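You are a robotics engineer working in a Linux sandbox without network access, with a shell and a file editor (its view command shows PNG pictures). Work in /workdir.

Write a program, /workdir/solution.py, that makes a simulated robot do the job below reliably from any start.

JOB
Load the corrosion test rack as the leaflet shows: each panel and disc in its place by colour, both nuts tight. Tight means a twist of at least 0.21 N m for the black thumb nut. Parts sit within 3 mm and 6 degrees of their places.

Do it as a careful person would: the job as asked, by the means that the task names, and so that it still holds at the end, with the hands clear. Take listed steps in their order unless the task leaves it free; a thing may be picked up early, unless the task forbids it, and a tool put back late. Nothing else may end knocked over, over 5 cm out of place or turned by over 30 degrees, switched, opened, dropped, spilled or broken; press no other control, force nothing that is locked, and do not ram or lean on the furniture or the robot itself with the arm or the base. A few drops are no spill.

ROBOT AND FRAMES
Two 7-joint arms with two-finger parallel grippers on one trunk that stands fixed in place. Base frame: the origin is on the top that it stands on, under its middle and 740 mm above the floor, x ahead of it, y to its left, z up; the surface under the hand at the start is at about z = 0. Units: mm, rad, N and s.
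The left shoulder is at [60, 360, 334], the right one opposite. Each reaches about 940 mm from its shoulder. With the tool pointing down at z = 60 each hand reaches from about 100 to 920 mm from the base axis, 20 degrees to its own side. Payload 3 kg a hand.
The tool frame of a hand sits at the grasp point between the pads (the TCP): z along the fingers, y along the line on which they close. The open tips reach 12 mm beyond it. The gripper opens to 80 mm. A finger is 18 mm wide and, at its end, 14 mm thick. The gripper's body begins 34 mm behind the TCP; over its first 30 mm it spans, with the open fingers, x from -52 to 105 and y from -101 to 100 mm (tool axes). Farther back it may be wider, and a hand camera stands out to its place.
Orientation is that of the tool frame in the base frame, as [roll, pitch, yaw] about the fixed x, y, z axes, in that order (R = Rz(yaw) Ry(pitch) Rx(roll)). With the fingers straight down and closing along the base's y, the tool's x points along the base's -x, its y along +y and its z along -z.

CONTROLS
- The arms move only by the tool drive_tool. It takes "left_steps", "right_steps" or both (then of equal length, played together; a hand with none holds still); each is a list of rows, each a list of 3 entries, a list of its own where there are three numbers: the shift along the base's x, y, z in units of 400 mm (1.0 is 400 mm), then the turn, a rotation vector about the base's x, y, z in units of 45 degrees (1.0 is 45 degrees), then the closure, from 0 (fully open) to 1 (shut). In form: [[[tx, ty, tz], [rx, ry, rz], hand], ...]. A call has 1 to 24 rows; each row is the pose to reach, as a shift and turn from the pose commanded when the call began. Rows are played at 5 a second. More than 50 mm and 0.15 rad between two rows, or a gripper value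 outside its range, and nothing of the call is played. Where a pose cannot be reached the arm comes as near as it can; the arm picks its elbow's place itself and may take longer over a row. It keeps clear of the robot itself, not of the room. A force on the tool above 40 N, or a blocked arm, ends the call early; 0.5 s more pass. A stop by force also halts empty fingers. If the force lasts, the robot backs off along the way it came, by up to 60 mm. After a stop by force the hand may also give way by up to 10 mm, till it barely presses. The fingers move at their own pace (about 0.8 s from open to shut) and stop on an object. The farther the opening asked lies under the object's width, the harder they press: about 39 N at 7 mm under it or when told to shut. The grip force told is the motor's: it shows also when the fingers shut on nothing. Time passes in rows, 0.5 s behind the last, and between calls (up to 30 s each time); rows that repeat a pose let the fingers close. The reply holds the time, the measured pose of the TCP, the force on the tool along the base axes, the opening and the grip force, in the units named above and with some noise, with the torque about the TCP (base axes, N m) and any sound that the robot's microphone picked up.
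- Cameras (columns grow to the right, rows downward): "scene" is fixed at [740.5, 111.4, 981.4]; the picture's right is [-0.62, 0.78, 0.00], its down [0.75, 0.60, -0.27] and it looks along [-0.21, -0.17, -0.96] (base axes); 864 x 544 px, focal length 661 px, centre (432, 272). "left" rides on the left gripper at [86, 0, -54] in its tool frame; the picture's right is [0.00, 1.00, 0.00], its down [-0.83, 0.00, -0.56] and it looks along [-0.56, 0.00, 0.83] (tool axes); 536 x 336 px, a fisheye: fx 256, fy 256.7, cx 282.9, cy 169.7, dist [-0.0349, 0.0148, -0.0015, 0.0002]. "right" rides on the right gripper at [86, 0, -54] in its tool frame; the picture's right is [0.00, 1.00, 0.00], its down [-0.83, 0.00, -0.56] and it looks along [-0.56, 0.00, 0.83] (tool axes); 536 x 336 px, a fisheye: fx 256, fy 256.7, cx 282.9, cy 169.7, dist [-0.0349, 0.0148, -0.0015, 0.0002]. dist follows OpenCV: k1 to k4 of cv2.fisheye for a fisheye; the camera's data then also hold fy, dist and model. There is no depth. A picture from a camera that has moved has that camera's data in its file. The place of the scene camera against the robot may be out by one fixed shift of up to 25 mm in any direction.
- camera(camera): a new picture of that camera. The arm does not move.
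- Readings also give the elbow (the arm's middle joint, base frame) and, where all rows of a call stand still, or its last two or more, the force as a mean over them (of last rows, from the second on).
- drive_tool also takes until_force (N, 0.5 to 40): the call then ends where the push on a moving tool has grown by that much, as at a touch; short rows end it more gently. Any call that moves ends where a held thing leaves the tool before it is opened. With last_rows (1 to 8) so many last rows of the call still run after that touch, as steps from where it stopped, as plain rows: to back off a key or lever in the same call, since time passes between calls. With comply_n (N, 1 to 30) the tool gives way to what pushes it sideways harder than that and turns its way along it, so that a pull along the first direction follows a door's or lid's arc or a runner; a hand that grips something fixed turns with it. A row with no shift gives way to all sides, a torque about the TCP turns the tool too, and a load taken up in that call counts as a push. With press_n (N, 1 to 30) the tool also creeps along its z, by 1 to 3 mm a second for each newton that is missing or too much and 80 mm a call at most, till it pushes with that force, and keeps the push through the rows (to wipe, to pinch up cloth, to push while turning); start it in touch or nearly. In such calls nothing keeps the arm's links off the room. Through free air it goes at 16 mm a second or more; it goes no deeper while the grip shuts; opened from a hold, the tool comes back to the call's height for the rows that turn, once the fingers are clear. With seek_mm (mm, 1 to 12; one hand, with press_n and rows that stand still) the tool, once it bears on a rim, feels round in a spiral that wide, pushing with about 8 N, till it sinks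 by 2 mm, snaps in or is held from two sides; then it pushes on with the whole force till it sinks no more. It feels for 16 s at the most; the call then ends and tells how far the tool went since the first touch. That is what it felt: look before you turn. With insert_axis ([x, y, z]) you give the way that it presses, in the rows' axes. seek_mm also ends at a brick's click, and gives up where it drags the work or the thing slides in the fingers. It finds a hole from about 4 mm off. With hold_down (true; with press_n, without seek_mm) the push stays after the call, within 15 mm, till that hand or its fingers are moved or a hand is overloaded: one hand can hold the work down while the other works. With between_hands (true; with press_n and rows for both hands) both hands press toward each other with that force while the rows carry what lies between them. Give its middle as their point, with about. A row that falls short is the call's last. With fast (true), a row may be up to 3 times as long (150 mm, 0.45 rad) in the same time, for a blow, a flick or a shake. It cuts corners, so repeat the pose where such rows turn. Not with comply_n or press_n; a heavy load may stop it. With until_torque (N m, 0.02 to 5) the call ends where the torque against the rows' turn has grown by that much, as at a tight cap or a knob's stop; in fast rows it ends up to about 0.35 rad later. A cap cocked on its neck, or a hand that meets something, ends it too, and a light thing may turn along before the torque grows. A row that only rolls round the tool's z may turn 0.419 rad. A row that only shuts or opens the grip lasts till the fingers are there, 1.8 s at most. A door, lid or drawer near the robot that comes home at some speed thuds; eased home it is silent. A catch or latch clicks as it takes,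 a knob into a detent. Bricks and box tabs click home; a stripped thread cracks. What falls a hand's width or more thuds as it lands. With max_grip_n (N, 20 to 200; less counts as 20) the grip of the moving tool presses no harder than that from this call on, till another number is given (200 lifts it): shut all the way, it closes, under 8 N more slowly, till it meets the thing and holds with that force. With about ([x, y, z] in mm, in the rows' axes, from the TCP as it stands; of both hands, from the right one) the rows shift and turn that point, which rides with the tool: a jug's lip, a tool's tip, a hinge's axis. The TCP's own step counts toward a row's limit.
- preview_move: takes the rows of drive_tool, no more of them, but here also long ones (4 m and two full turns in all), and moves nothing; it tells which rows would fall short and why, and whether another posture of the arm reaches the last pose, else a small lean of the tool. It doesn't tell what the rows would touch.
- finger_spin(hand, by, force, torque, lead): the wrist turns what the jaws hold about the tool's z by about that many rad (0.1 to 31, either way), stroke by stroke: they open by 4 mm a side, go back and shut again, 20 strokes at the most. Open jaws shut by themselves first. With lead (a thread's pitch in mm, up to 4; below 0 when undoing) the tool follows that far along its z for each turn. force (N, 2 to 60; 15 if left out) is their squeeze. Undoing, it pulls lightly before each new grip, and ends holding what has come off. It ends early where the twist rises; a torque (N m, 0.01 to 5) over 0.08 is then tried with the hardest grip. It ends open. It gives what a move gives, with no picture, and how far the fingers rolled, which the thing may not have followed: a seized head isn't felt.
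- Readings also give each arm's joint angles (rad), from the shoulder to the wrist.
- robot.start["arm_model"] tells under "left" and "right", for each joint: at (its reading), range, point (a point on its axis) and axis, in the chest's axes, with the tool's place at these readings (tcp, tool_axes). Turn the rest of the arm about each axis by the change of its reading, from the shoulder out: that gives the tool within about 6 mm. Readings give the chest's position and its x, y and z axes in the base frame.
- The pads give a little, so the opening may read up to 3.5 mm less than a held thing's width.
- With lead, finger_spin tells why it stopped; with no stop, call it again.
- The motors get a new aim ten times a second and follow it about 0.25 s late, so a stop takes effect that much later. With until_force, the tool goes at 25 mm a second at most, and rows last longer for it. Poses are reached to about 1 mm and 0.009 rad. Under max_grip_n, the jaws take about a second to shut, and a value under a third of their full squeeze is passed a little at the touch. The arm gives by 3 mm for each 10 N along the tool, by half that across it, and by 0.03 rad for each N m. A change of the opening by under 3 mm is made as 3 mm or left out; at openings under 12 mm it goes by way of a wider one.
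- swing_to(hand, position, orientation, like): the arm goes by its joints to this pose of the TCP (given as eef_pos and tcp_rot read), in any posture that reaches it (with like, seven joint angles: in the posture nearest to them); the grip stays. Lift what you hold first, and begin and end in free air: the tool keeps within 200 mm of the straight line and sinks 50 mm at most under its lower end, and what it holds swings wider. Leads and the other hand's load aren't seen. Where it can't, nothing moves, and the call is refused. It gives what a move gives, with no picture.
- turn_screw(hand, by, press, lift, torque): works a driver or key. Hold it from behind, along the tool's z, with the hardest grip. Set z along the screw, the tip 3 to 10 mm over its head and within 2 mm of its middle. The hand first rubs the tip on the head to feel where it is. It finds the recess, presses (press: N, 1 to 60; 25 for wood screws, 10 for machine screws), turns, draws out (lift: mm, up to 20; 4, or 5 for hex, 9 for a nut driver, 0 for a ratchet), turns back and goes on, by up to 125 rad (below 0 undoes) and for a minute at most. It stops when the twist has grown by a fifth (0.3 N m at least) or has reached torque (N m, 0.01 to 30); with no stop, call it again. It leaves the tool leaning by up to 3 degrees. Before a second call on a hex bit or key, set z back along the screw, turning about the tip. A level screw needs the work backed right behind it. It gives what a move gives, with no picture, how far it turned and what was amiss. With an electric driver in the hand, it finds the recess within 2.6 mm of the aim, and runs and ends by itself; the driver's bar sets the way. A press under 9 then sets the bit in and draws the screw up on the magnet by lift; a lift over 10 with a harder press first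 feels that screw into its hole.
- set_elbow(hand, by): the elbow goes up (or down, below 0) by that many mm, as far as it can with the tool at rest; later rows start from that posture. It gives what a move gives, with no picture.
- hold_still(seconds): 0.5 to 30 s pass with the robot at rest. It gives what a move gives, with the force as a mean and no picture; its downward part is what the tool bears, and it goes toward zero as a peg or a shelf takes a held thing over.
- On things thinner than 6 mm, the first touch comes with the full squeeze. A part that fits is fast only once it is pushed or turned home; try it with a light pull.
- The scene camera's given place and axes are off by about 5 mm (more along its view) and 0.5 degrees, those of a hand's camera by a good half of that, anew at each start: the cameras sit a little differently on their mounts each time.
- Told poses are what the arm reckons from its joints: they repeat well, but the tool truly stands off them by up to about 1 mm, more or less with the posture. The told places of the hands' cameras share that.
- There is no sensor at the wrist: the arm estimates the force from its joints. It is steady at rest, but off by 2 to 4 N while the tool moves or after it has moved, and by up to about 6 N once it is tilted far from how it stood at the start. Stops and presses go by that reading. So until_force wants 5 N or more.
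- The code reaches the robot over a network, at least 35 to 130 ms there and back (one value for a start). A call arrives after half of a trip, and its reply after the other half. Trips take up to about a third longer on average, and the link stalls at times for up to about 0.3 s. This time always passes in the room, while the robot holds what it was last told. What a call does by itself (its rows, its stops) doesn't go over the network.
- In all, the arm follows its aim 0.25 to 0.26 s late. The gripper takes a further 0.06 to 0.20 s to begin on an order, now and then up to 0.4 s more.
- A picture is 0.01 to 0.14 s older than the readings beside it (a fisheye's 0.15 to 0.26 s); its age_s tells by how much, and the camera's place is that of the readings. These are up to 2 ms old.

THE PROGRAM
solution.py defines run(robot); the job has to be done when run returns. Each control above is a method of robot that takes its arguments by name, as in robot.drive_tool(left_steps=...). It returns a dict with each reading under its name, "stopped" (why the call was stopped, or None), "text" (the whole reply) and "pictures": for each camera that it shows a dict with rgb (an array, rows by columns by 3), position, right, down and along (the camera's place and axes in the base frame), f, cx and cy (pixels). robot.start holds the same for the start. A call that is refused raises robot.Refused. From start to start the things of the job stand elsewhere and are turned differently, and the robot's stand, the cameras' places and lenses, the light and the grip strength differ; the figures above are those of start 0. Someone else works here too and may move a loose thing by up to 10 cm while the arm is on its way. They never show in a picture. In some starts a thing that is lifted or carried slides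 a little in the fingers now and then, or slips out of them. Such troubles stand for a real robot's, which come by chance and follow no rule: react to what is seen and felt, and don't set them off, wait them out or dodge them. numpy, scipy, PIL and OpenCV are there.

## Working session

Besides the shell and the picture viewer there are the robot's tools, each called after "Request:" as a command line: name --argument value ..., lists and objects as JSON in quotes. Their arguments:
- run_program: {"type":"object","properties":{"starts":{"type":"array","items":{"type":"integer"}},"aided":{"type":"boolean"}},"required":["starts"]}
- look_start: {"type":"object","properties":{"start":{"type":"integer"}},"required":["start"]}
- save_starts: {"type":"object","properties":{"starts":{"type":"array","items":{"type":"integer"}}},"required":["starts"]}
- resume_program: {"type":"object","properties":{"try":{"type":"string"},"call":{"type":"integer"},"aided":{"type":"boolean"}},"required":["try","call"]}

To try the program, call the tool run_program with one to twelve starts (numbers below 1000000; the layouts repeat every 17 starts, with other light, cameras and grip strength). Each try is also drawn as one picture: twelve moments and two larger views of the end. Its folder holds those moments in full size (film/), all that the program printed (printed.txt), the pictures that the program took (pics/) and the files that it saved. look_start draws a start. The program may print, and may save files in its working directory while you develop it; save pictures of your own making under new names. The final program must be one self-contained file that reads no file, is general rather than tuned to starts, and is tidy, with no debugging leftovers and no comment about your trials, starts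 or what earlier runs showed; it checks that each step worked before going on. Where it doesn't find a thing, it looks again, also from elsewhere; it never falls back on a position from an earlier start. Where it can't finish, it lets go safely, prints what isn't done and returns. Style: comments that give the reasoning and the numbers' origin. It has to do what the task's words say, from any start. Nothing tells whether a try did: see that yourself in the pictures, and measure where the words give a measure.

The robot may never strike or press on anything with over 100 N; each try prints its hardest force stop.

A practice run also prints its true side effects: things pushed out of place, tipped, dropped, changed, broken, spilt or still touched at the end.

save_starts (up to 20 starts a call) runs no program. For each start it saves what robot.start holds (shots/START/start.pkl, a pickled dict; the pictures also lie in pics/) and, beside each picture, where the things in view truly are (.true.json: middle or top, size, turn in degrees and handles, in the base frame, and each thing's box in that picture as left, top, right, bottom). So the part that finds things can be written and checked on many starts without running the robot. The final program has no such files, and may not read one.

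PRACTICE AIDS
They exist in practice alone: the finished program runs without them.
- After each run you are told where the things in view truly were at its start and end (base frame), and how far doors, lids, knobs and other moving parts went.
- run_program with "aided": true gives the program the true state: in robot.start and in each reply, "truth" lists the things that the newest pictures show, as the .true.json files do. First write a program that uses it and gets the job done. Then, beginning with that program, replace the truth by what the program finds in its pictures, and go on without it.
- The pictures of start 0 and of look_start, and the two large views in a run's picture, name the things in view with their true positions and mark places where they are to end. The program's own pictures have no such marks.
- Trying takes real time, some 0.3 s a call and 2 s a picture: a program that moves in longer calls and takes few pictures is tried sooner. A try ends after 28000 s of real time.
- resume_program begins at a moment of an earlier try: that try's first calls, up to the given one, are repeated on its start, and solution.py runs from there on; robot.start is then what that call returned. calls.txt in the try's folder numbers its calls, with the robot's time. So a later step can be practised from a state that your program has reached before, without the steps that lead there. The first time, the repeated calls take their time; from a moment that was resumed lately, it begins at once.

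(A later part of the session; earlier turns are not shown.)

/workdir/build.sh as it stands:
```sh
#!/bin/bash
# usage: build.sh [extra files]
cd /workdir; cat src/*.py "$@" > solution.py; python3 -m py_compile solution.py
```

View /workdir/v/m.png

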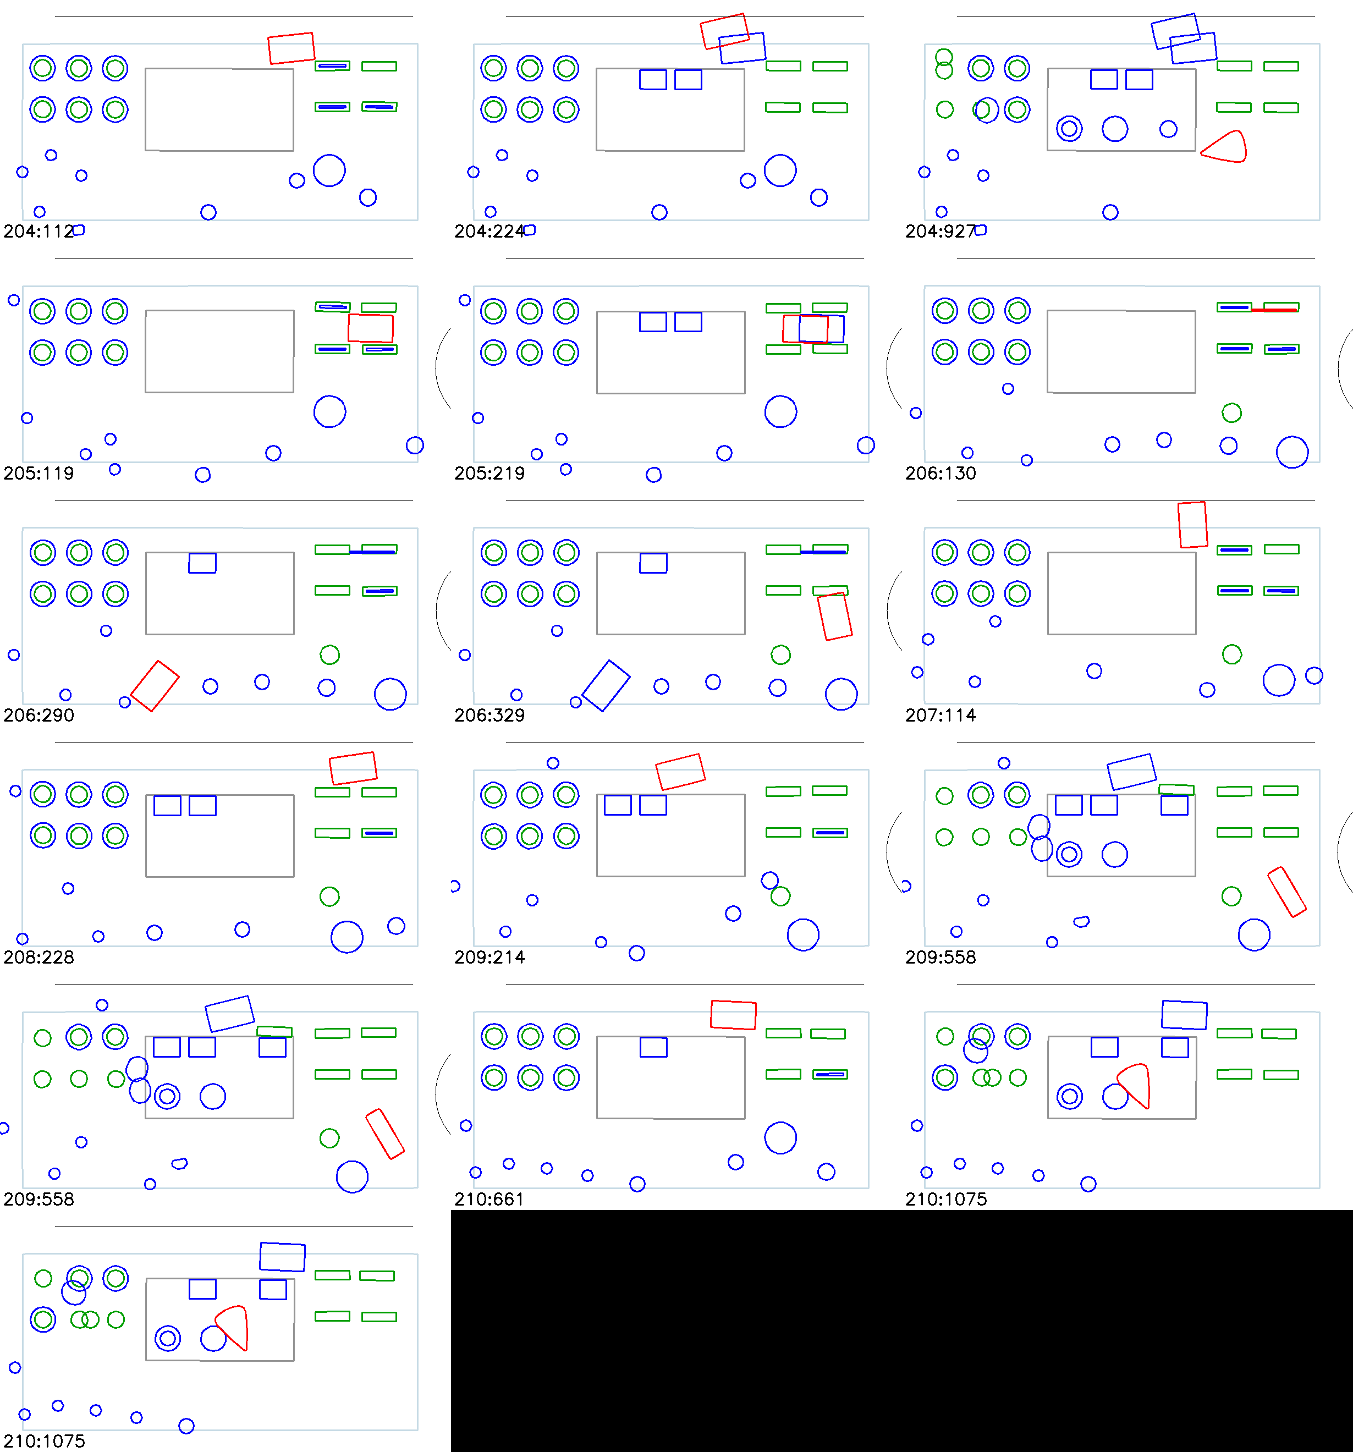

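```bash
cd /workdir && ./build.sh && cp solution.py final_v2h.py && rm -rf src_v2h && cp -r src src_v2h && grep -n -i -E '#.*\b(start|starts|trial|trials|run|runs|tried|layout|layouts|seen in|earlier)\b|""".*\b(start|starts|trial|trials|runs|layout|layouts|earlier)\b' solution.py | cut -c1-170; grep -n -E 'open\(|pickle|import os|truth|print\(' solution.py | cut -c1-150; wc -l solution.py
```

```text
1042:    """The parts without those that lie at the place of an earlier one."""
2001:                    print(f"The {seat.name} is tight: it withstands {twist:.2f} N m.")
2005:        print(f"Not done: the {seat.name} couldn't be measured to be tight.")
2087:                print(f"Trying again: {new}.")
2171:        print("All parts are seen in their places.")
2173:        print(f"Stopped: {trouble}. Not done: {', '.join(seat.name for seat in job.todo) or 'the last look'}.")
2174 solution.py
```

Request:
run_program --starts '[134,135,136,137,138,139,140,141,142,143,144,145]'

```text
start 134: the program ran to its end; ended at 1733 s after 813 calls; force stops 0; side effects: none; picture: runs/039_start134/film.png
truly, at the start (base frame, mm): steel disc middle [465.0, -446.0, 20.0], turned 90.0 degrees; nylon spacer middle [591.0, -344.0, 16.0], turned -157.0 degrees; copper disc middle [390.0, -512.0, 20.0], turned 90.0 degrees; nylon spacer middle [678.0, -364.0, 9.0], turned 84.0 degrees; brass disc middle [390.0, -380.0, 20.0], turned 90.0 degrees; nylon spacer middle [612.0, -587.0, 8.0], turned -48.0 degrees; steel disc middle [465.0, -512.0, 20.0], turned 90.0 degrees; nylon spacer middle [370.0, -637.0, 8.0], turned 69.0 degrees; copper disc middle [465.0, -380.0, 20.0], turned 90.0 degrees; nylon spacer middle [446.0, -645.0, 8.0], turned 131.0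 degrees; brass disc middle [390.0, -446.0, 20.0], turned 90.0 degrees; nylon spacer middle [679.0, -513.0, 8.0], turned -13.0 degrees; red scribed panel middle [385.0, 100.0, 48.0], turned 90.0 degrees; white scribed panel middle [460.0, 15.0, 48.0], turned 90.0 degrees; blue scribed panel middle [385.0, 15.0, 48.0], turned 90.0 degrees; green scribed panel middle [460.0, 100.0, 48.0], turned 90.0 degrees
truly, at the end (base frame, mm): steel disc middle [497.0, -287.0, 40.0], turned 167.0 degrees; nylon spacer middle [498.0, -287.0, 93.0], turned -57.0 degrees; copper disc middle [499.0, -204.0, 40.0], turned 162.0 degrees; nylon spacer middle [499.0, -204.0, 93.0], turned -100.0 degrees; brass disc middle [499.0, -204.0, 82.0], turned 103.0 degrees; steel disc middle [499.0, -204.0, 61.0], turned 163.0 degrees; copper disc middle [497.0, -287.0, 82.0], turned 119.0 degrees; brass disc middle [497.0, -287.0, 61.0], turned 164.0 degrees; red scribed panel middle [408.0, -287.0, 69.0], turned 89.0 degrees; white scribed panel middle [409.0, -223.0, 69.0], turned 89.0 degrees; blue scribed panel middle [410.0, -159.0, 69.0], turned 89.0 degrees; green scribed panel middle [411.0, -95.0, 69.0], turned 89.0 degrees; collector tube middle [500.0, -108.0, 71.0], turned -24.0 degrees; fog funnel middle [501.0, -108.0, 124.0], turned -102.0 degrees; black thumb nut middle [497.0, -287.0, 109.0], turned -107.0 degrees; black thumb nut middle [499.0, -204.0, 109.0], turned 141.0 degrees
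Trying again: the white spacer on stud 1 isn't home.
The black nut on stud 1 is tight: it withstands 0.35 N m.
The black nut on stud 2 is tight: it withstands 0.29 N m.
Trying again: the funnel on the tube won't go in.
All parts are seen in their places.

start 135: the program ran to its end; ended at 1450 s after 647 calls; force stops 0; side effects: none; picture: runs/039_start135/film.png
truly, at the start (base frame, mm): steel disc middle [609.0, -234.0, 20.0], turned 135.0 degrees; nylon spacer middle [654.0, -148.0, 16.0], turned -14.0 degrees; copper disc middle [602.0, -334.0, 20.0], turned 135.0 degrees; nylon spacer middle [412.0, -241.0, 9.0], turned -51.0 degrees; brass disc middle [509.0, -240.0, 20.0], turned 135.0 degrees; nylon spacer middle [693.0, -65.0, 16.0], turned 123.0 degrees; steel disc middle [655.0, -281.0, 20.0], turned 135.0 degrees; nylon spacer middle [713.0, -154.0, 16.0], turned 137.0 degrees; copper disc middle [562.0, -187.0, 20.0], turned 135.0 degrees; nylon spacer middle [625.0, -40.0, 16.0], turned 22.0 degrees; brass disc middle [556.0, -287.0, 20.0], turned 135.0 degrees; nylon spacer middle [787.0, -319.0, 8.0], turned -92.0 degrees; red scribed panel middle [166.0, 95.0, 48.0], turned 135.0 degrees; white scribed panel middle [279.0, 88.0, 48.0], turned 135.0 degrees; blue scribed panel middle [226.0, 35.0, 48.0], turned 135.0 degrees; green scribed panel middle [219.0, 148.0, 48.0], turned 135.0 degrees
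truly, at the end (base frame, mm): steel disc middle [518.0, -96.0, 40.0], turned -179.0 degrees; nylon spacer middle [459.0, -36.0, 72.0], turned 65.0 degrees; copper disc middle [518.0, -96.0, 82.0], turned 179.0 degrees; nylon spacer middle [459.0, -37.0, 93.0], turned -158.0 degrees; brass disc middle [518.0, -96.0, 61.0], turned 165.0 degrees; nylon spacer middle [518.0, -95.0, 72.0], turned -172.0 degrees; steel disc middle [459.0, -37.0, 61.0], turned -135.0 degrees; nylon spacer middle [459.0, -37.0, 51.0], turned -153.0 degrees; copper disc middle [459.0, -37.0, 40.0], turned 139.0 degrees; nylon spacer middle [517.0, -96.0, 93.0], turned 14.0 degrees; brass disc middle [459.0, -37.0, 82.0], turned -137.0 degrees; nylon spacer middle [518.0, -96.0, 51.0], turned -14.0 degrees; red scribed panel middle [456.0, -160.0, 69.0], turned 135.0 degrees; white scribed panel middle [410.0, -115.0, 69.0], turned 135.0 degrees; blue scribed panel middle [365.0, -69.0, 69.0], turned 135.0 degrees; green scribed panel middle [320.0, -24.0, 69.0], turned 135.0 degrees
The black nut on stud 1 is tight: it withstands 0.40 N m.
The black nut on stud 2 is tight: it withstands 0.38 N m.
All parts are seen in their places.

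start 136: the program ran to its end; ended at 1293 s after 621 calls; force stops 0; side effects: none; picture: runs/039_start136/film.png
truly, at the start (base frame, mm): steel disc middle [465.0, -246.0, 20.0], turned 90.0 degrees; nylon spacer middle [400.0, -402.0, 8.0], turned -45.0 degrees; copper disc middle [390.0, -312.0, 20.0], turned 90.0 degrees; nylon spacer middle [548.0, -297.0, 16.0], turned -133.0 degrees; brass disc middle [390.0, -180.0, 20.0], turned 90.0 degrees; nylon spacer middle [651.0, -318.0, 16.0], turned -135.0 degrees; steel disc middle [465.0, -312.0, 20.0], turned 90.0 degrees; nylon spacer middle [579.0, -349.0, 16.0], turned -101.0 degrees; copper disc middle [465.0, -180.0, 20.0], turned 90.0 degrees; nylon spacer middle [684.0, -247.0, 9.0], turned -86.0 degrees; brass disc middle [390.0, -246.0, 20.0], turned 90.0 degrees; nylon spacer middle [585.0, -242.0, 16.0], turned 155.0 degrees; red scribed panel middle [385.0, 300.0, 48.0], turned 90.0 degrees; white scribed panel middle [460.0, 215.0, 48.0], turned 90.0 degrees; blue scribed panel middle [385.0, 215.0, 48.0], turned 90.0 degrees; green scribed panel middle [460.0, 300.0, 48.0], turned 90.0 degrees
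truly, at the end (base frame, mm): steel disc middle [498.0, -86.0, 40.0], turned 135.0 degrees; copper disc middle [499.0, -4.0, 40.0], turned 179.0 degrees; nylon spacer middle [499.0, -4.0, 72.0], turned -43.0 degrees; brass disc middle [499.0, -3.0, 82.0], turned 149.0 degrees; steel disc middle [499.0, -4.0, 61.0], turned 179.0 degrees; nylon spacer middle [499.0, -4.0, 51.0], turned -16.0 degrees; copper disc middle [498.0, -86.0, 82.0], turned 119.0 degrees; nylon spacer middle [499.0, -3.0, 93.0], turned 97.0 degrees; brass disc middle [498.0, -86.0, 61.0], turned 119.0 degrees; nylon spacer middle [499.0, -86.0, 93.0], turned -161.0 degrees; red scribed panel middle [409.0, -87.0, 69.0], turned 89.0 degrees; white scribed panel middle [409.0, -23.0, 69.0], turned 89.0 degrees; blue scribed panel middle [410.0, 41.0, 69.0], turned 89.0 degrees; green scribed panel middle [411.0, 105.0, 69.0], turned 89.0 degrees; collector tube middle [499.0, 94.0, 71.0], turned 104.0 degrees; fog funnel middle [499.0, 94.0, 124.0], turned 30.0 degrees
The black nut on stud 1 is tight: it withstands 0.37 N m.
The black nut on stud 2 is tight: it withstands 0.34 N m.
All parts are seen in their places.

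start 137: the program ran to its end; ended at 1298 s after 552 calls; force stops 0; side effects: none; picture: runs/039_start137/film.png
truly, at the start (base frame, mm): steel disc middle [573.0, -199.0, 20.0], turned 135.0 degrees; nylon spacer middle [590.0, -350.0, 8.0], turned -154.0 degrees; copper disc middle [567.0, -298.0, 20.0], turned 135.0 degrees; nylon spacer middle [645.0, -47.0, 16.0], turned 153.0 degrees; brass disc middle [474.0, -205.0, 20.0], turned 135.0 degrees; nylon spacer middle [722.0, -305.0, 8.0], turned 141.0 degrees; steel disc middle [620.0, -245.0, 20.0], turned 135.0 degrees; nylon spacer middle [678.0, -2.0, 8.0], turned 56.0 degrees; copper disc middle [527.0, -152.0, 20.0], turned 135.0 degrees; nylon spacer middle [696.0, -59.0, 16.0], turned 111.0 degrees; brass disc middle [520.0, -252.0, 20.0], turned 135.0 degrees; nylon spacer middle [724.0, -181.0, 16.0], turned 132.0 degrees; red scribed panel middle [131.0, 131.0, 48.0], turned 135.0 degrees; white scribed panel middle [244.0, 124.0, 48.0], turned 135.0 degrees; blue scribed panel middle [191.0, 71.0, 48.0], turned 135.0 degrees; green scribed panel middle [184.0, 184.0, 48.0], turned 135.0 degrees
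truly, at the end (base frame, mm): steel disc middle [484.0, -58.0, 40.0], turned 179.0 degrees; nylon spacer middle [425.0, 1.0, 72.0], turned -158.0 degrees; copper disc middle [425.0, 0.0, 40.0], turned -165.0 degrees; nylon spacer middle [484.0, -58.0, 93.0], turned -163.0 degrees; brass disc middle [484.0, -58.0, 61.0], turned 163.0 degrees; nylon spacer middle [425.0, 0.0, 51.0], turned -127.0 degrees; steel disc middle [425.0, 0.0, 61.0], turned -149.0 degrees; nylon spacer middle [425.0, 0.0, 93.0], turned 147.0 degrees; copper disc middle [484.0, -58.0, 82.0], turned 123.0 degrees; nylon spacer middle [484.0, -58.0, 51.0], turned 157.0 degrees; brass disc middle [424.0, 0.0, 82.0], turned -150.0 degrees; nylon spacer middle [484.0, -58.0, 72.0], turned -166.0 degrees; red scribed panel middle [422.0, -123.0, 69.0], turned 135.0 degrees; white scribed panel middle [376.0, -77.0, 69.0], turned 135.0 degrees; blue scribed panel middle [331.0, -32.0, 69.0], turned 135.0 degrees; green scribed panel middle [285.0, 12.0, 69.0], turned 135.0 degrees
The black nut on stud 1 is tight: it withstands 0.36 N m.
The black nut on stud 2 is tight: it withstands 0.35 N m.
All parts are seen in their places.

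start 138: the program ran to its end; ended at 1317 s after 625 calls; force stops 0; side effects: none; picture: runs/039_start138/film.png
truly, at the start (base frame, mm): steel disc middle [573.0, -199.0, 20.0], turned 135.0 degrees; nylon spacer middle [736.0, -334.0, 8.0], turned 82.0 degrees; copper disc middle [567.0, -298.0, 20.0], turned 135.0 degrees; nylon spacer middle [586.0, -117.0, 16.0], turned -54.0 degrees; brass disc middle [474.0, -205.0, 20.0], turned 135.0 degrees; nylon spacer middle [742.0, -264.0, 8.0], turned -141.0 degrees; steel disc middle [620.0, -245.0, 20.0], turned 135.0 degrees; nylon spacer middle [721.0, -87.0, 16.0], turned -78.0 degrees; copper disc middle [527.0, -152.0, 20.0], turned 135.0 degrees; nylon spacer middle [654.0, -1.0, 16.0], turned -155.0 degrees; brass disc middle [520.0, -252.0, 20.0], turned 135.0 degrees; nylon spacer middle [736.0, -204.0, 8.0], turned 49.0 degrees; red scribed panel middle [131.0, 131.0, 48.0], turned 135.0 degrees; white scribed panel middle [244.0, 124.0, 48.0], turned 135.0 degrees; blue scribed panel middle [191.0, 71.0, 48.0], turned 135.0 degrees; green scribed panel middle [184.0, 184.0, 48.0], turned 135.0 degrees
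truly, at the end (base frame, mm): steel disc middle [483.0, -61.0, 40.0], turned 178.0 degrees; nylon spacer middle [484.0, -61.0, 72.0], turned 155.0 degrees; copper disc middle [425.0, -2.0, 40.0], turned -165.0 degrees; nylon spacer middle [425.0, -2.0, 93.0], turned -25.0 degrees; brass disc middle [425.0, -2.0, 82.0], turned -178.0 degrees; nylon spacer middle [425.0, -2.0, 51.0], turned -68.0 degrees; steel disc middle [425.0, -1.0, 61.0], turned -150.0 degrees; nylon spacer middle [483.0, -61.0, 51.0], turned -41.0 degrees; copper disc middle [484.0, -61.0, 82.0], turned 136.0 degrees; nylon spacer middle [484.0, -61.0, 93.0], turned -111.0 degrees; brass disc middle [484.0, -60.0, 61.0], turned 175.0 degrees; nylon spacer middle [425.0, -2.0, 72.0], turned 45.0 degrees; red scribed panel middle [421.0, -125.0, 69.0], turned 135.0 degrees; white scribed panel middle [376.0, -80.0, 69.0], turned 135.0 degrees; blue scribed panel middle [330.0, -34.0, 69.0], turned 135.0 degrees; green scribed panel middle [285.0, 11.0, 69.0], turned 135.0 degrees
The black nut on stud 1 is tight: it withstands 0.31 N m.
The black nut on stud 2 is tight: it withstands 0.34 N m.
All parts are seen in their places.

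start 139: the program ran to its end; ended at 1354 s after 592 calls; force stops 0; side effects: none; picture: runs/039_start139/film.png
truly, at the start (base frame, mm): steel disc middle [465.0, -446.0, 20.0], turned 90.0 degrees; nylon spacer middle [548.0, -542.0, 16.0], turned 126.0 degrees; copper disc middle [390.0, -512.0, 20.0], turned 90.0 degrees; nylon spacer middle [608.0, -562.0, 8.0], turned -19.0 degrees; brass disc middle [390.0, -380.0, 20.0], turned 90.0 degrees; nylon spacer middle [461.0, -627.0, 8.0], turned -66.0 degrees; steel disc middle [465.0, -512.0, 20.0], turned 90.0 degrees; nylon spacer middle [625.0, -457.0, 16.0], turned -9.0 degrees; copper disc middle [465.0, -380.0, 20.0], turned 90.0 degrees; nylon spacer middle [580.0, -607.0, 8.0], turned 86.0 degrees; brass disc middle [390.0, -446.0, 20.0], turned 90.0 degrees; nylon spacer middle [515.0, -420.0, 16.0], turned 31.0 degrees; red scribed panel middle [385.0, 100.0, 48.0], turned 90.0 degrees; white scribed panel middle [460.0, 15.0, 48.0], turned 90.0 degrees; blue scribed panel middle [385.0, 15.0, 48.0], turned 90.0 degrees; green scribed panel middle [460.0, 100.0, 48.0], turned 90.0 degrees
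truly, at the end (base frame, mm): steel disc middle [498.0, -285.0, 40.0], turned 164.0 degrees; nylon spacer middle [498.0, -286.0, 93.0], turned -159.0 degrees; copper disc middle [499.0, -203.0, 40.0], turned 165.0 degrees; nylon spacer middle [499.0, -203.0, 72.0], turned -8.0 degrees; brass disc middle [499.0, -203.0, 82.0], turned 105.0 degrees; nylon spacer middle [499.0, -202.0, 51.0], turned 36.0 degrees; steel disc middle [499.0, -202.0, 61.0], turned 165.0 degrees; copper disc middle [499.0, -285.0, 82.0], turned 119.0 degrees; nylon spacer middle [499.0, -285.0, 72.0], turned 171.0 degrees; brass disc middle [499.0, -286.0, 61.0], turned 165.0 degrees; nylon spacer middle [499.0, -202.0, 93.0], turned 55.0 degrees; red scribed panel middle [409.0, -286.0, 69.0], turned 90.0 degrees; white scribed panel middle [409.0, -222.0, 69.0], turned 90.0 degrees; blue scribed panel middle [410.0, -158.0, 69.0], turned 90.0 degrees; green scribed panel middle [410.0, -94.0, 69.0], turned 90.0 degrees; collector tube middle [500.0, -105.0, 71.0], turned 46.0 degrees
The black nut on stud 1 is tight: it withstands 0.34 N m.
The black nut on stud 2 is tight: it withstands 0.36 N m.
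All parts are seen in their places.

start 140: the program ran to its end; ended at 1347 s after 601 calls; force stops 0; side effects: none; picture: runs/039_start140/film.png
truly, at the start (base frame, mm): steel disc middle [465.0, -346.0, 20.0], turned 90.0 degrees; nylon spacer middle [384.0, -462.0, 8.0], turned 170.0 degrees; copper disc middle [390.0, -412.0, 20.0], turned 90.0 degrees; nylon spacer middle [648.0, -311.0, 16.0], turned 98.0 degrees; brass disc middle [390.0, -280.0, 20.0], turned 90.0 degrees; nylon spacer middle [561.0, -367.0, 16.0], turned 61.0 degrees; steel disc middle [465.0, -412.0, 20.0], turned 90.0 degrees; nylon spacer middle [653.0, -449.0, 16.0], turned 58.0 degrees; copper disc middle [465.0, -280.0, 20.0], turned 90.0 degrees; nylon spacer middle [393.0, -512.0, 8.0], turned 45.0 degrees; brass disc middle [390.0, -346.0, 20.0], turned 90.0 degrees; nylon spacer middle [453.0, -509.0, 8.0], turned 73.0 degrees; red scribed panel middle [385.0, 200.0, 48.0], turned 90.0 degrees; white scribed panel middle [460.0, 115.0, 48.0], turned 90.0 degrees; blue scribed panel middle [385.0, 115.0, 48.0], turned 90.0 degrees; green scribed panel middle [460.0, 200.0, 48.0], turned 90.0 degrees
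truly, at the end (base frame, mm): steel disc middle [500.0, -185.0, 40.0], turned 151.0 degrees; nylon spacer middle [501.0, -185.0, 93.0], turned -177.0 degrees; copper disc middle [500.0, -102.0, 40.0], turned -180.0 degrees; nylon spacer middle [500.0, -102.0, 51.0], turned -140.0 degrees; brass disc middle [501.0, -102.0, 82.0], turned 136.0 degrees; nylon spacer middle [501.0, -102.0, 93.0], turned 145.0 degrees; steel disc middle [501.0, -102.0, 61.0], turned 164.0 degrees; copper disc middle [500.0, -184.0, 82.0], turned 119.0 degrees; nylon spacer middle [501.0, -101.0, 72.0], turned 157.0 degrees; brass disc middle [500.0, -184.0, 61.0], turned 150.0 degrees; red scribed panel middle [411.0, -185.0, 69.0], turned 90.0 degrees; white scribed panel middle [411.0, -121.0, 69.0], turned 90.0 degrees; blue scribed panel middle [411.0, -57.0, 69.0], turned 90.0 degrees; green scribed panel middle [411.0, 7.0, 69.0], turned 90.0 degrees; collector tube middle [499.0, -4.0, 71.0], turned 30.0 degrees; fog funnel middle [498.0, -4.0, 124.0], turned 91.0 degrees
The black nut on stud 1 is tight: it withstands 0.35 N m.
The black nut on stud 2 is tight: it withstands 0.39 N m.
All parts are seen in their places.

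start 141: the program ran to its end; ended at 1546 s after 734 calls; force stops 0; side effects: none; picture: runs/039_start141/film.png
truly, at the start (base frame, mm): steel disc middle [573.0, -199.0, 20.0], turned 135.0 degrees; nylon spacer middle [727.0, -109.0, 16.0], turned -85.0 degrees; copper disc middle [567.0, -298.0, 20.0], turned 135.0 degrees; nylon spacer middle [450.0, -263.0, 8.0], turned 101.0 degrees; brass disc middle [474.0, -205.0, 20.0], turned 135.0 degrees; nylon spacer middle [736.0, -232.0, 8.0], turned -8.0 degrees; steel disc middle [620.0, -245.0, 20.0], turned 135.0 degrees; nylon spacer middle [619.0, 30.0, 16.0], turned -102.0 degrees; copper disc middle [527.0, -152.0, 20.0], turned 135.0 degrees; nylon spacer middle [701.0, -369.0, 8.0], turned -158.0 degrees; brass disc middle [520.0, -252.0, 20.0], turned 135.0 degrees; nylon spacer middle [653.0, -113.0, 16.0], turned -129.0 degrees; red scribed panel middle [131.0, 131.0, 48.0], turned 135.0 degrees; white scribed panel middle [244.0, 124.0, 48.0], turned 135.0 degrees; blue scribed panel middle [191.0, 71.0, 48.0], turned 135.0 degrees; green scribed panel middle [184.0, 184.0, 48.0], turned 135.0 degrees
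truly, at the end (base frame, mm): steel disc middle [485.0, -60.0, 40.0], turned 178.0 degrees; nylon spacer middle [485.0, -59.0, 51.0], turned -35.0 degrees; copper disc middle [428.0, 0.0, 40.0], turned -164.0 degrees; nylon spacer middle [428.0, 1.0, 72.0], turned 94.0 degrees; brass disc middle [428.0, 1.0, 82.0], turned 178.0 degrees; nylon spacer middle [427.0, 1.0, 93.0], turned 65.0 degrees; steel disc middle [428.0, 1.0, 61.0], turned -152.0 degrees; nylon spacer middle [485.0, -59.0, 93.0], turned -160.0 degrees; copper disc middle [485.0, -59.0, 82.0], turned 133.0 degrees; nylon spacer middle [428.0, 1.0, 51.0], turned -65.0 degrees; brass disc middle [485.0, -59.0, 61.0], turned -180.0 degrees; nylon spacer middle [485.0, -60.0, 72.0], turned -44.0 degrees; red scribed panel middle [421.0, -122.0, 69.0], turned 134.0 degrees; white scribed panel middle [377.0, -76.0, 69.0], turned 134.0 degrees; blue scribed panel middle [333.0, -30.0, 69.0], turned 134.0 degrees; green scribed panel middle [289.0, 17.0, 69.0], turned 134.0 degrees
Trying again: the white spacer slipped out of the fingers.
Trying again: the copper disc slipped out of the fingers.
The black nut on stud 1 is tight: it withstands 0.31 N m.
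The black nut on stud 2 is tight: it withstands 0.30 N m.
All parts are seen in their places.

start 142: the program ran to its end; ended at 1392 s after 635 calls; force stops 0; side effects: none; picture: runs/039_start142/film.png
truly, at the start (base frame, mm): steel disc middle [465.0, -346.0, 20.0], turned 90.0 degrees; nylon spacer middle [638.0, -446.0, 16.0], turned 135.0 degrees; copper disc middle [390.0, -412.0, 20.0], turned 90.0 degrees; nylon spacer middle [622.0, -385.0, 16.0], turned 63.0 degrees; brass disc middle [390.0, -280.0, 20.0], turned 90.0 degrees; nylon spacer middle [630.0, -316.0, 16.0], turned -145.0 degrees; steel disc middle [465.0, -412.0, 20.0], turned 90.0 degrees; nylon spacer middle [412.0, -518.0, 8.0], turned -106.0 degrees; copper disc middle [465.0, -280.0, 20.0], turned 90.0 degrees; nylon spacer middle [643.0, -242.0, 16.0], turned 102.0 degrees; brass disc middle [390.0, -346.0, 20.0], turned 90.0 degrees; nylon spacer middle [553.0, -463.0, 8.0], turned 163.0 degrees; red scribed panel middle [385.0, 200.0, 48.0], turned 90.0 degrees; white scribed panel middle [460.0, 115.0, 48.0], turned 90.0 degrees; blue scribed panel middle [385.0, 115.0, 48.0], turned 90.0 degrees; green scribed panel middle [460.0, 200.0, 48.0], turned 90.0 degrees
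truly, at the end (base frame, mm): steel disc middle [498.0, -186.0, 40.0], turned 150.0 degrees; copper disc middle [498.0, -103.0, 40.0], turned 180.0 degrees; nylon spacer middle [499.0, -103.0, 51.0], turned 138.0 degrees; brass disc middle [499.0, -103.0, 82.0], turned 149.0 degrees; steel disc middle [499.0, -103.0, 61.0], turned 164.0 degrees; nylon spacer middle [499.0, -102.0, 93.0], turned -128.0 degrees; copper disc middle [498.0, -186.0, 82.0], turned 119.0 degrees; nylon spacer middle [498.0, -186.0, 93.0], turned 142.0 degrees; brass disc middle [498.0, -186.0, 61.0], turned 150.0 degrees; nylon spacer middle [499.0, -103.0, 72.0], turned -170.0 degrees; red scribed panel middle [409.0, -186.0, 69.0], turned 90.0 degrees; white scribed panel middle [409.0, -122.0, 69.0], turned 90.0 degrees; blue scribed panel middle [410.0, -58.0, 69.0], turned 90.0 degrees; green scribed panel middle [410.0, 6.0, 69.0], turned 90.0 degrees; collector tube middle [500.0, -6.0, 71.0], turned 135.0 degrees; fog funnel middle [500.0, -7.0, 124.0], turned 46.0 degrees
Trying again: the steel disc slipped out of the fingers.
Trying again: the white spacer slipped out of the fingers.
The black nut on stud 1 is tight: it withstands 0.34 N m.
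The black nut on stud 2 is tight: it withstands 0.44 N m.
All parts are seen in their places.

start 143: the program ran to its end; ended at 1378 s after 598 calls; force stops 0; side effects: none; picture: runs/039_start143/film.png
truly, at the start (base frame, mm): steel disc middle [573.0, -199.0, 20.0], turned 135.0 degrees; nylon spacer middle [746.0, -73.0, 8.0], turned -136.0 degrees; copper disc middle [567.0, -298.0, 20.0], turned 135.0 degrees; nylon spacer middle [723.0, -217.0, 8.0], turned -169.0 degrees; brass disc middle [474.0, -205.0, 20.0], turned 135.0 degrees; nylon spacer middle [615.0, -324.0, 8.0], turned -21.0 degrees; steel disc middle [620.0, -245.0, 20.0], turned 135.0 degrees; nylon spacer middle [703.0, -57.0, 16.0], turned -24.0 degrees; copper disc middle [527.0, -152.0, 20.0], turned 135.0 degrees; nylon spacer middle [644.0, -101.0, 16.0], turned -81.0 degrees; brass disc middle [520.0, -252.0, 20.0], turned 135.0 degrees; nylon spacer middle [679.0, -3.0, 9.0], turned -35.0 degrees; red scribed panel middle [131.0, 131.0, 48.0], turned 135.0 degrees; white scribed panel middle [244.0, 124.0, 48.0], turned 135.0 degrees; blue scribed panel middle [191.0, 71.0, 48.0], turned 135.0 degrees; green scribed panel middle [184.0, 184.0, 48.0], turned 135.0 degrees
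truly, at the end (base frame, mm): steel disc middle [483.0, -60.0, 40.0], turned 179.0 degrees; nylon spacer middle [484.0, -60.0, 51.0], turned -80.0 degrees; copper disc middle [425.0, -1.0, 40.0], turned -165.0 degrees; nylon spacer middle [425.0, -1.0, 51.0], turned -167.0 degrees; brass disc middle [425.0, -1.0, 82.0], turned 179.0 degrees; nylon spacer middle [484.0, -59.0, 72.0], turned -36.0 degrees; steel disc middle [424.0, -1.0, 61.0], turned -150.0 degrees; nylon spacer middle [424.0, -1.0, 72.0], turned 31.0 degrees; copper disc middle [484.0, -59.0, 82.0], turned 135.0 degrees; nylon spacer middle [484.0, -59.0, 93.0], turned -30.0 degrees; brass disc middle [483.0, -59.0, 61.0], turned 179.0 degrees; nylon spacer middle [425.0, -1.0, 93.0], turned 24.0 degrees; red scribed panel middle [421.0, -124.0, 69.0], turned 135.0 degrees; white scribed panel middle [376.0, -78.0, 69.0], turned 135.0 degrees; blue scribed panel middle [330.0, -33.0, 69.0], turned 135.0 degrees; green scribed panel middle [285.0, 12.0, 69.0], turned 135.0 degrees
Trying again: the white spacer is no longer where it was.
The black nut on stud 1 is tight: it withstands 0.37 N m.
The black nut on stud 2 is tight: it withstands 0.36 N m.
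All parts are seen in their places.

start 144: the program ran to its end; ended at 1404 s after 631 calls; force stops 0; side effects: none; picture: runs/039_start144/film.png
truly, at the start (base frame, mm): steel disc middle [573.0, -199.0, 20.0], turned 135.0 degrees; nylon spacer middle [739.0, -290.0, 8.0], turned -59.0 degrees; copper disc middle [567.0, -298.0, 20.0], turned 135.0 degrees; nylon spacer middle [567.0, -372.0, 8.0], turned -128.0 degrees; brass disc middle [474.0, -205.0, 20.0], turned 135.0 degrees; nylon spacer middle [649.0, -286.0, 8.0], turned 144.0 degrees; steel disc middle [620.0, -245.0, 20.0], turned 135.0 degrees; nylon spacer middle [735.0, -103.0, 16.0], turned 57.0 degrees; copper disc middle [527.0, -152.0, 20.0], turned 135.0 degrees; nylon spacer middle [598.0, -87.0, 16.0], turned 108.0 degrees; brass disc middle [520.0, -252.0, 20.0], turned 135.0 degrees; nylon spacer middle [669.0, 5.0, 8.0], turned 17.0 degrees; red scribed panel middle [131.0, 131.0, 48.0], turned 135.0 degrees; white scribed panel middle [244.0, 124.0, 48.0], turned 135.0 degrees; blue scribed panel middle [191.0, 71.0, 48.0], turned 135.0 degrees; green scribed panel middle [184.0, 184.0, 48.0], turned 135.0 degrees
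truly, at the end (base frame, mm): steel disc middle [486.0, -58.0, 40.0], turned -177.0 degrees; nylon spacer middle [428.0, 1.0, 51.0], turned 22.0 degrees; copper disc middle [428.0, 0.0, 40.0], turned -166.0 degrees; nylon spacer middle [487.0, -59.0, 72.0], turned -132.0 degrees; brass disc middle [428.0, 1.0, 82.0], turned 176.0 degrees; nylon spacer middle [429.0, 1.0, 72.0], turned 155.0 degrees; steel disc middle [428.0, 1.0, 61.0], turned -149.0 degrees; nylon spacer middle [486.0, -59.0, 51.0], turned 74.0 degrees; copper disc middle [487.0, -58.0, 82.0], turned 134.0 degrees; nylon spacer middle [487.0, -58.0, 93.0], turned -180.0 degrees; brass disc middle [487.0, -58.0, 61.0], turned -177.0 degrees; nylon spacer middle [428.0, 1.0, 93.0], turned 65.0 degrees; red scribed panel middle [424.0, -122.0, 69.0], turned 135.0 degrees; white scribed panel middle [379.0, -77.0, 69.0], turned 135.0 degrees; blue scribed panel middle [334.0, -31.0, 69.0], turned 135.0 degrees; green scribed panel middle [289.0, 14.0, 69.0], turned 135.0 degrees
The black nut on stud 1 is tight: it withstands 0.30 N m.
The black nut on stud 2 is tight: it withstands 0.35 N m.
All parts are seen in their places.

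start 145: the program ran to its end; ended at 1013 s after 595 calls; force stops 0; side effects: none; picture: runs/039_start145/film.png
truly, at the start (base frame, mm): steel disc middle [573.0, -199.0, 20.0], turned 135.0 degrees; nylon spacer middle [710.0, -146.0, 16.0], turned 44.0 degrees; copper disc middle [567.0, -298.0, 20.0], turned 135.0 degrees; nylon spacer middle [761.0, -212.0, 8.0], turned 77.0 degrees; brass disc middle [474.0, -205.0, 20.0], turned 135.0 degrees; nylon spacer middle [745.0, -118.0, 16.0], turned 79.0 degrees; steel disc middle [620.0, -245.0, 20.0], turned 135.0 degrees; nylon spacer middle [569.0, -371.0, 8.0], turned -25.0 degrees; copper disc middle [527.0, -152.0, 20.0], turned 135.0 degrees; nylon spacer middle [705.0, -199.0, 16.0], turned 48.0 degrees; brass disc middle [520.0, -252.0, 20.0], turned 135.0 degrees; nylon spacer middle [673.0, -295.0, 8.0], turned 8.0 degrees; red scribed panel middle [131.0, 131.0, 48.0], turned 135.0 degrees; white scribed panel middle [244.0, 124.0, 48.0], turned 135.0 degrees; blue scribed panel middle [191.0, 71.0, 48.0], turned 135.0 degrees; green scribed panel middle [184.0, 184.0, 48.0], turned 135.0 degrees
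truly, at the end (base frame, mm): steel disc middle [484.0, -61.0, 41.0], turned 179.0 degrees; nylon spacer middle [484.0, -61.0, 93.0], turned 97.0 degrees; copper disc middle [425.0, -2.0, 41.0], turned -165.0 degrees; nylon spacer middle [484.0, -61.0, 72.0], turned 144.0 degrees; brass disc middle [426.0, -2.0, 83.0], turned 179.0 degrees; nylon spacer middle [745.0, -118.0, 16.0], turned 79.0 degrees; steel disc middle [425.0, -2.0, 62.0], turned -150.0 degrees; nylon spacer middle [425.0, -2.0, 51.0], turned -14.0 degrees; copper disc middle [484.0, -61.0, 83.0], turned 133.0 degrees; nylon spacer middle [483.0, -61.0, 51.0], turned 106.0 degrees; brass disc middle [484.0, -61.0, 62.0], turned 180.0 degrees; nylon spacer middle [426.0, -2.0, 72.0], turned 104.0 degrees; red scribed panel middle [421.0, -125.0, 69.0], turned 135.0 degrees; white scribed panel middle [376.0, -80.0, 69.0], turned 135.0 degrees; blue scribed panel middle [331.0, -34.0, 69.0], turned 135.0 degrees; green scribed panel middle [286.0, 11.0, 69.0], turned 135.0 degrees
Stopped: no white spacer is to be found. Not done: white spacer on stud 2, black nut on stud 1, black nut on stud 2, tube in the socket, funnel on the tube.
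```

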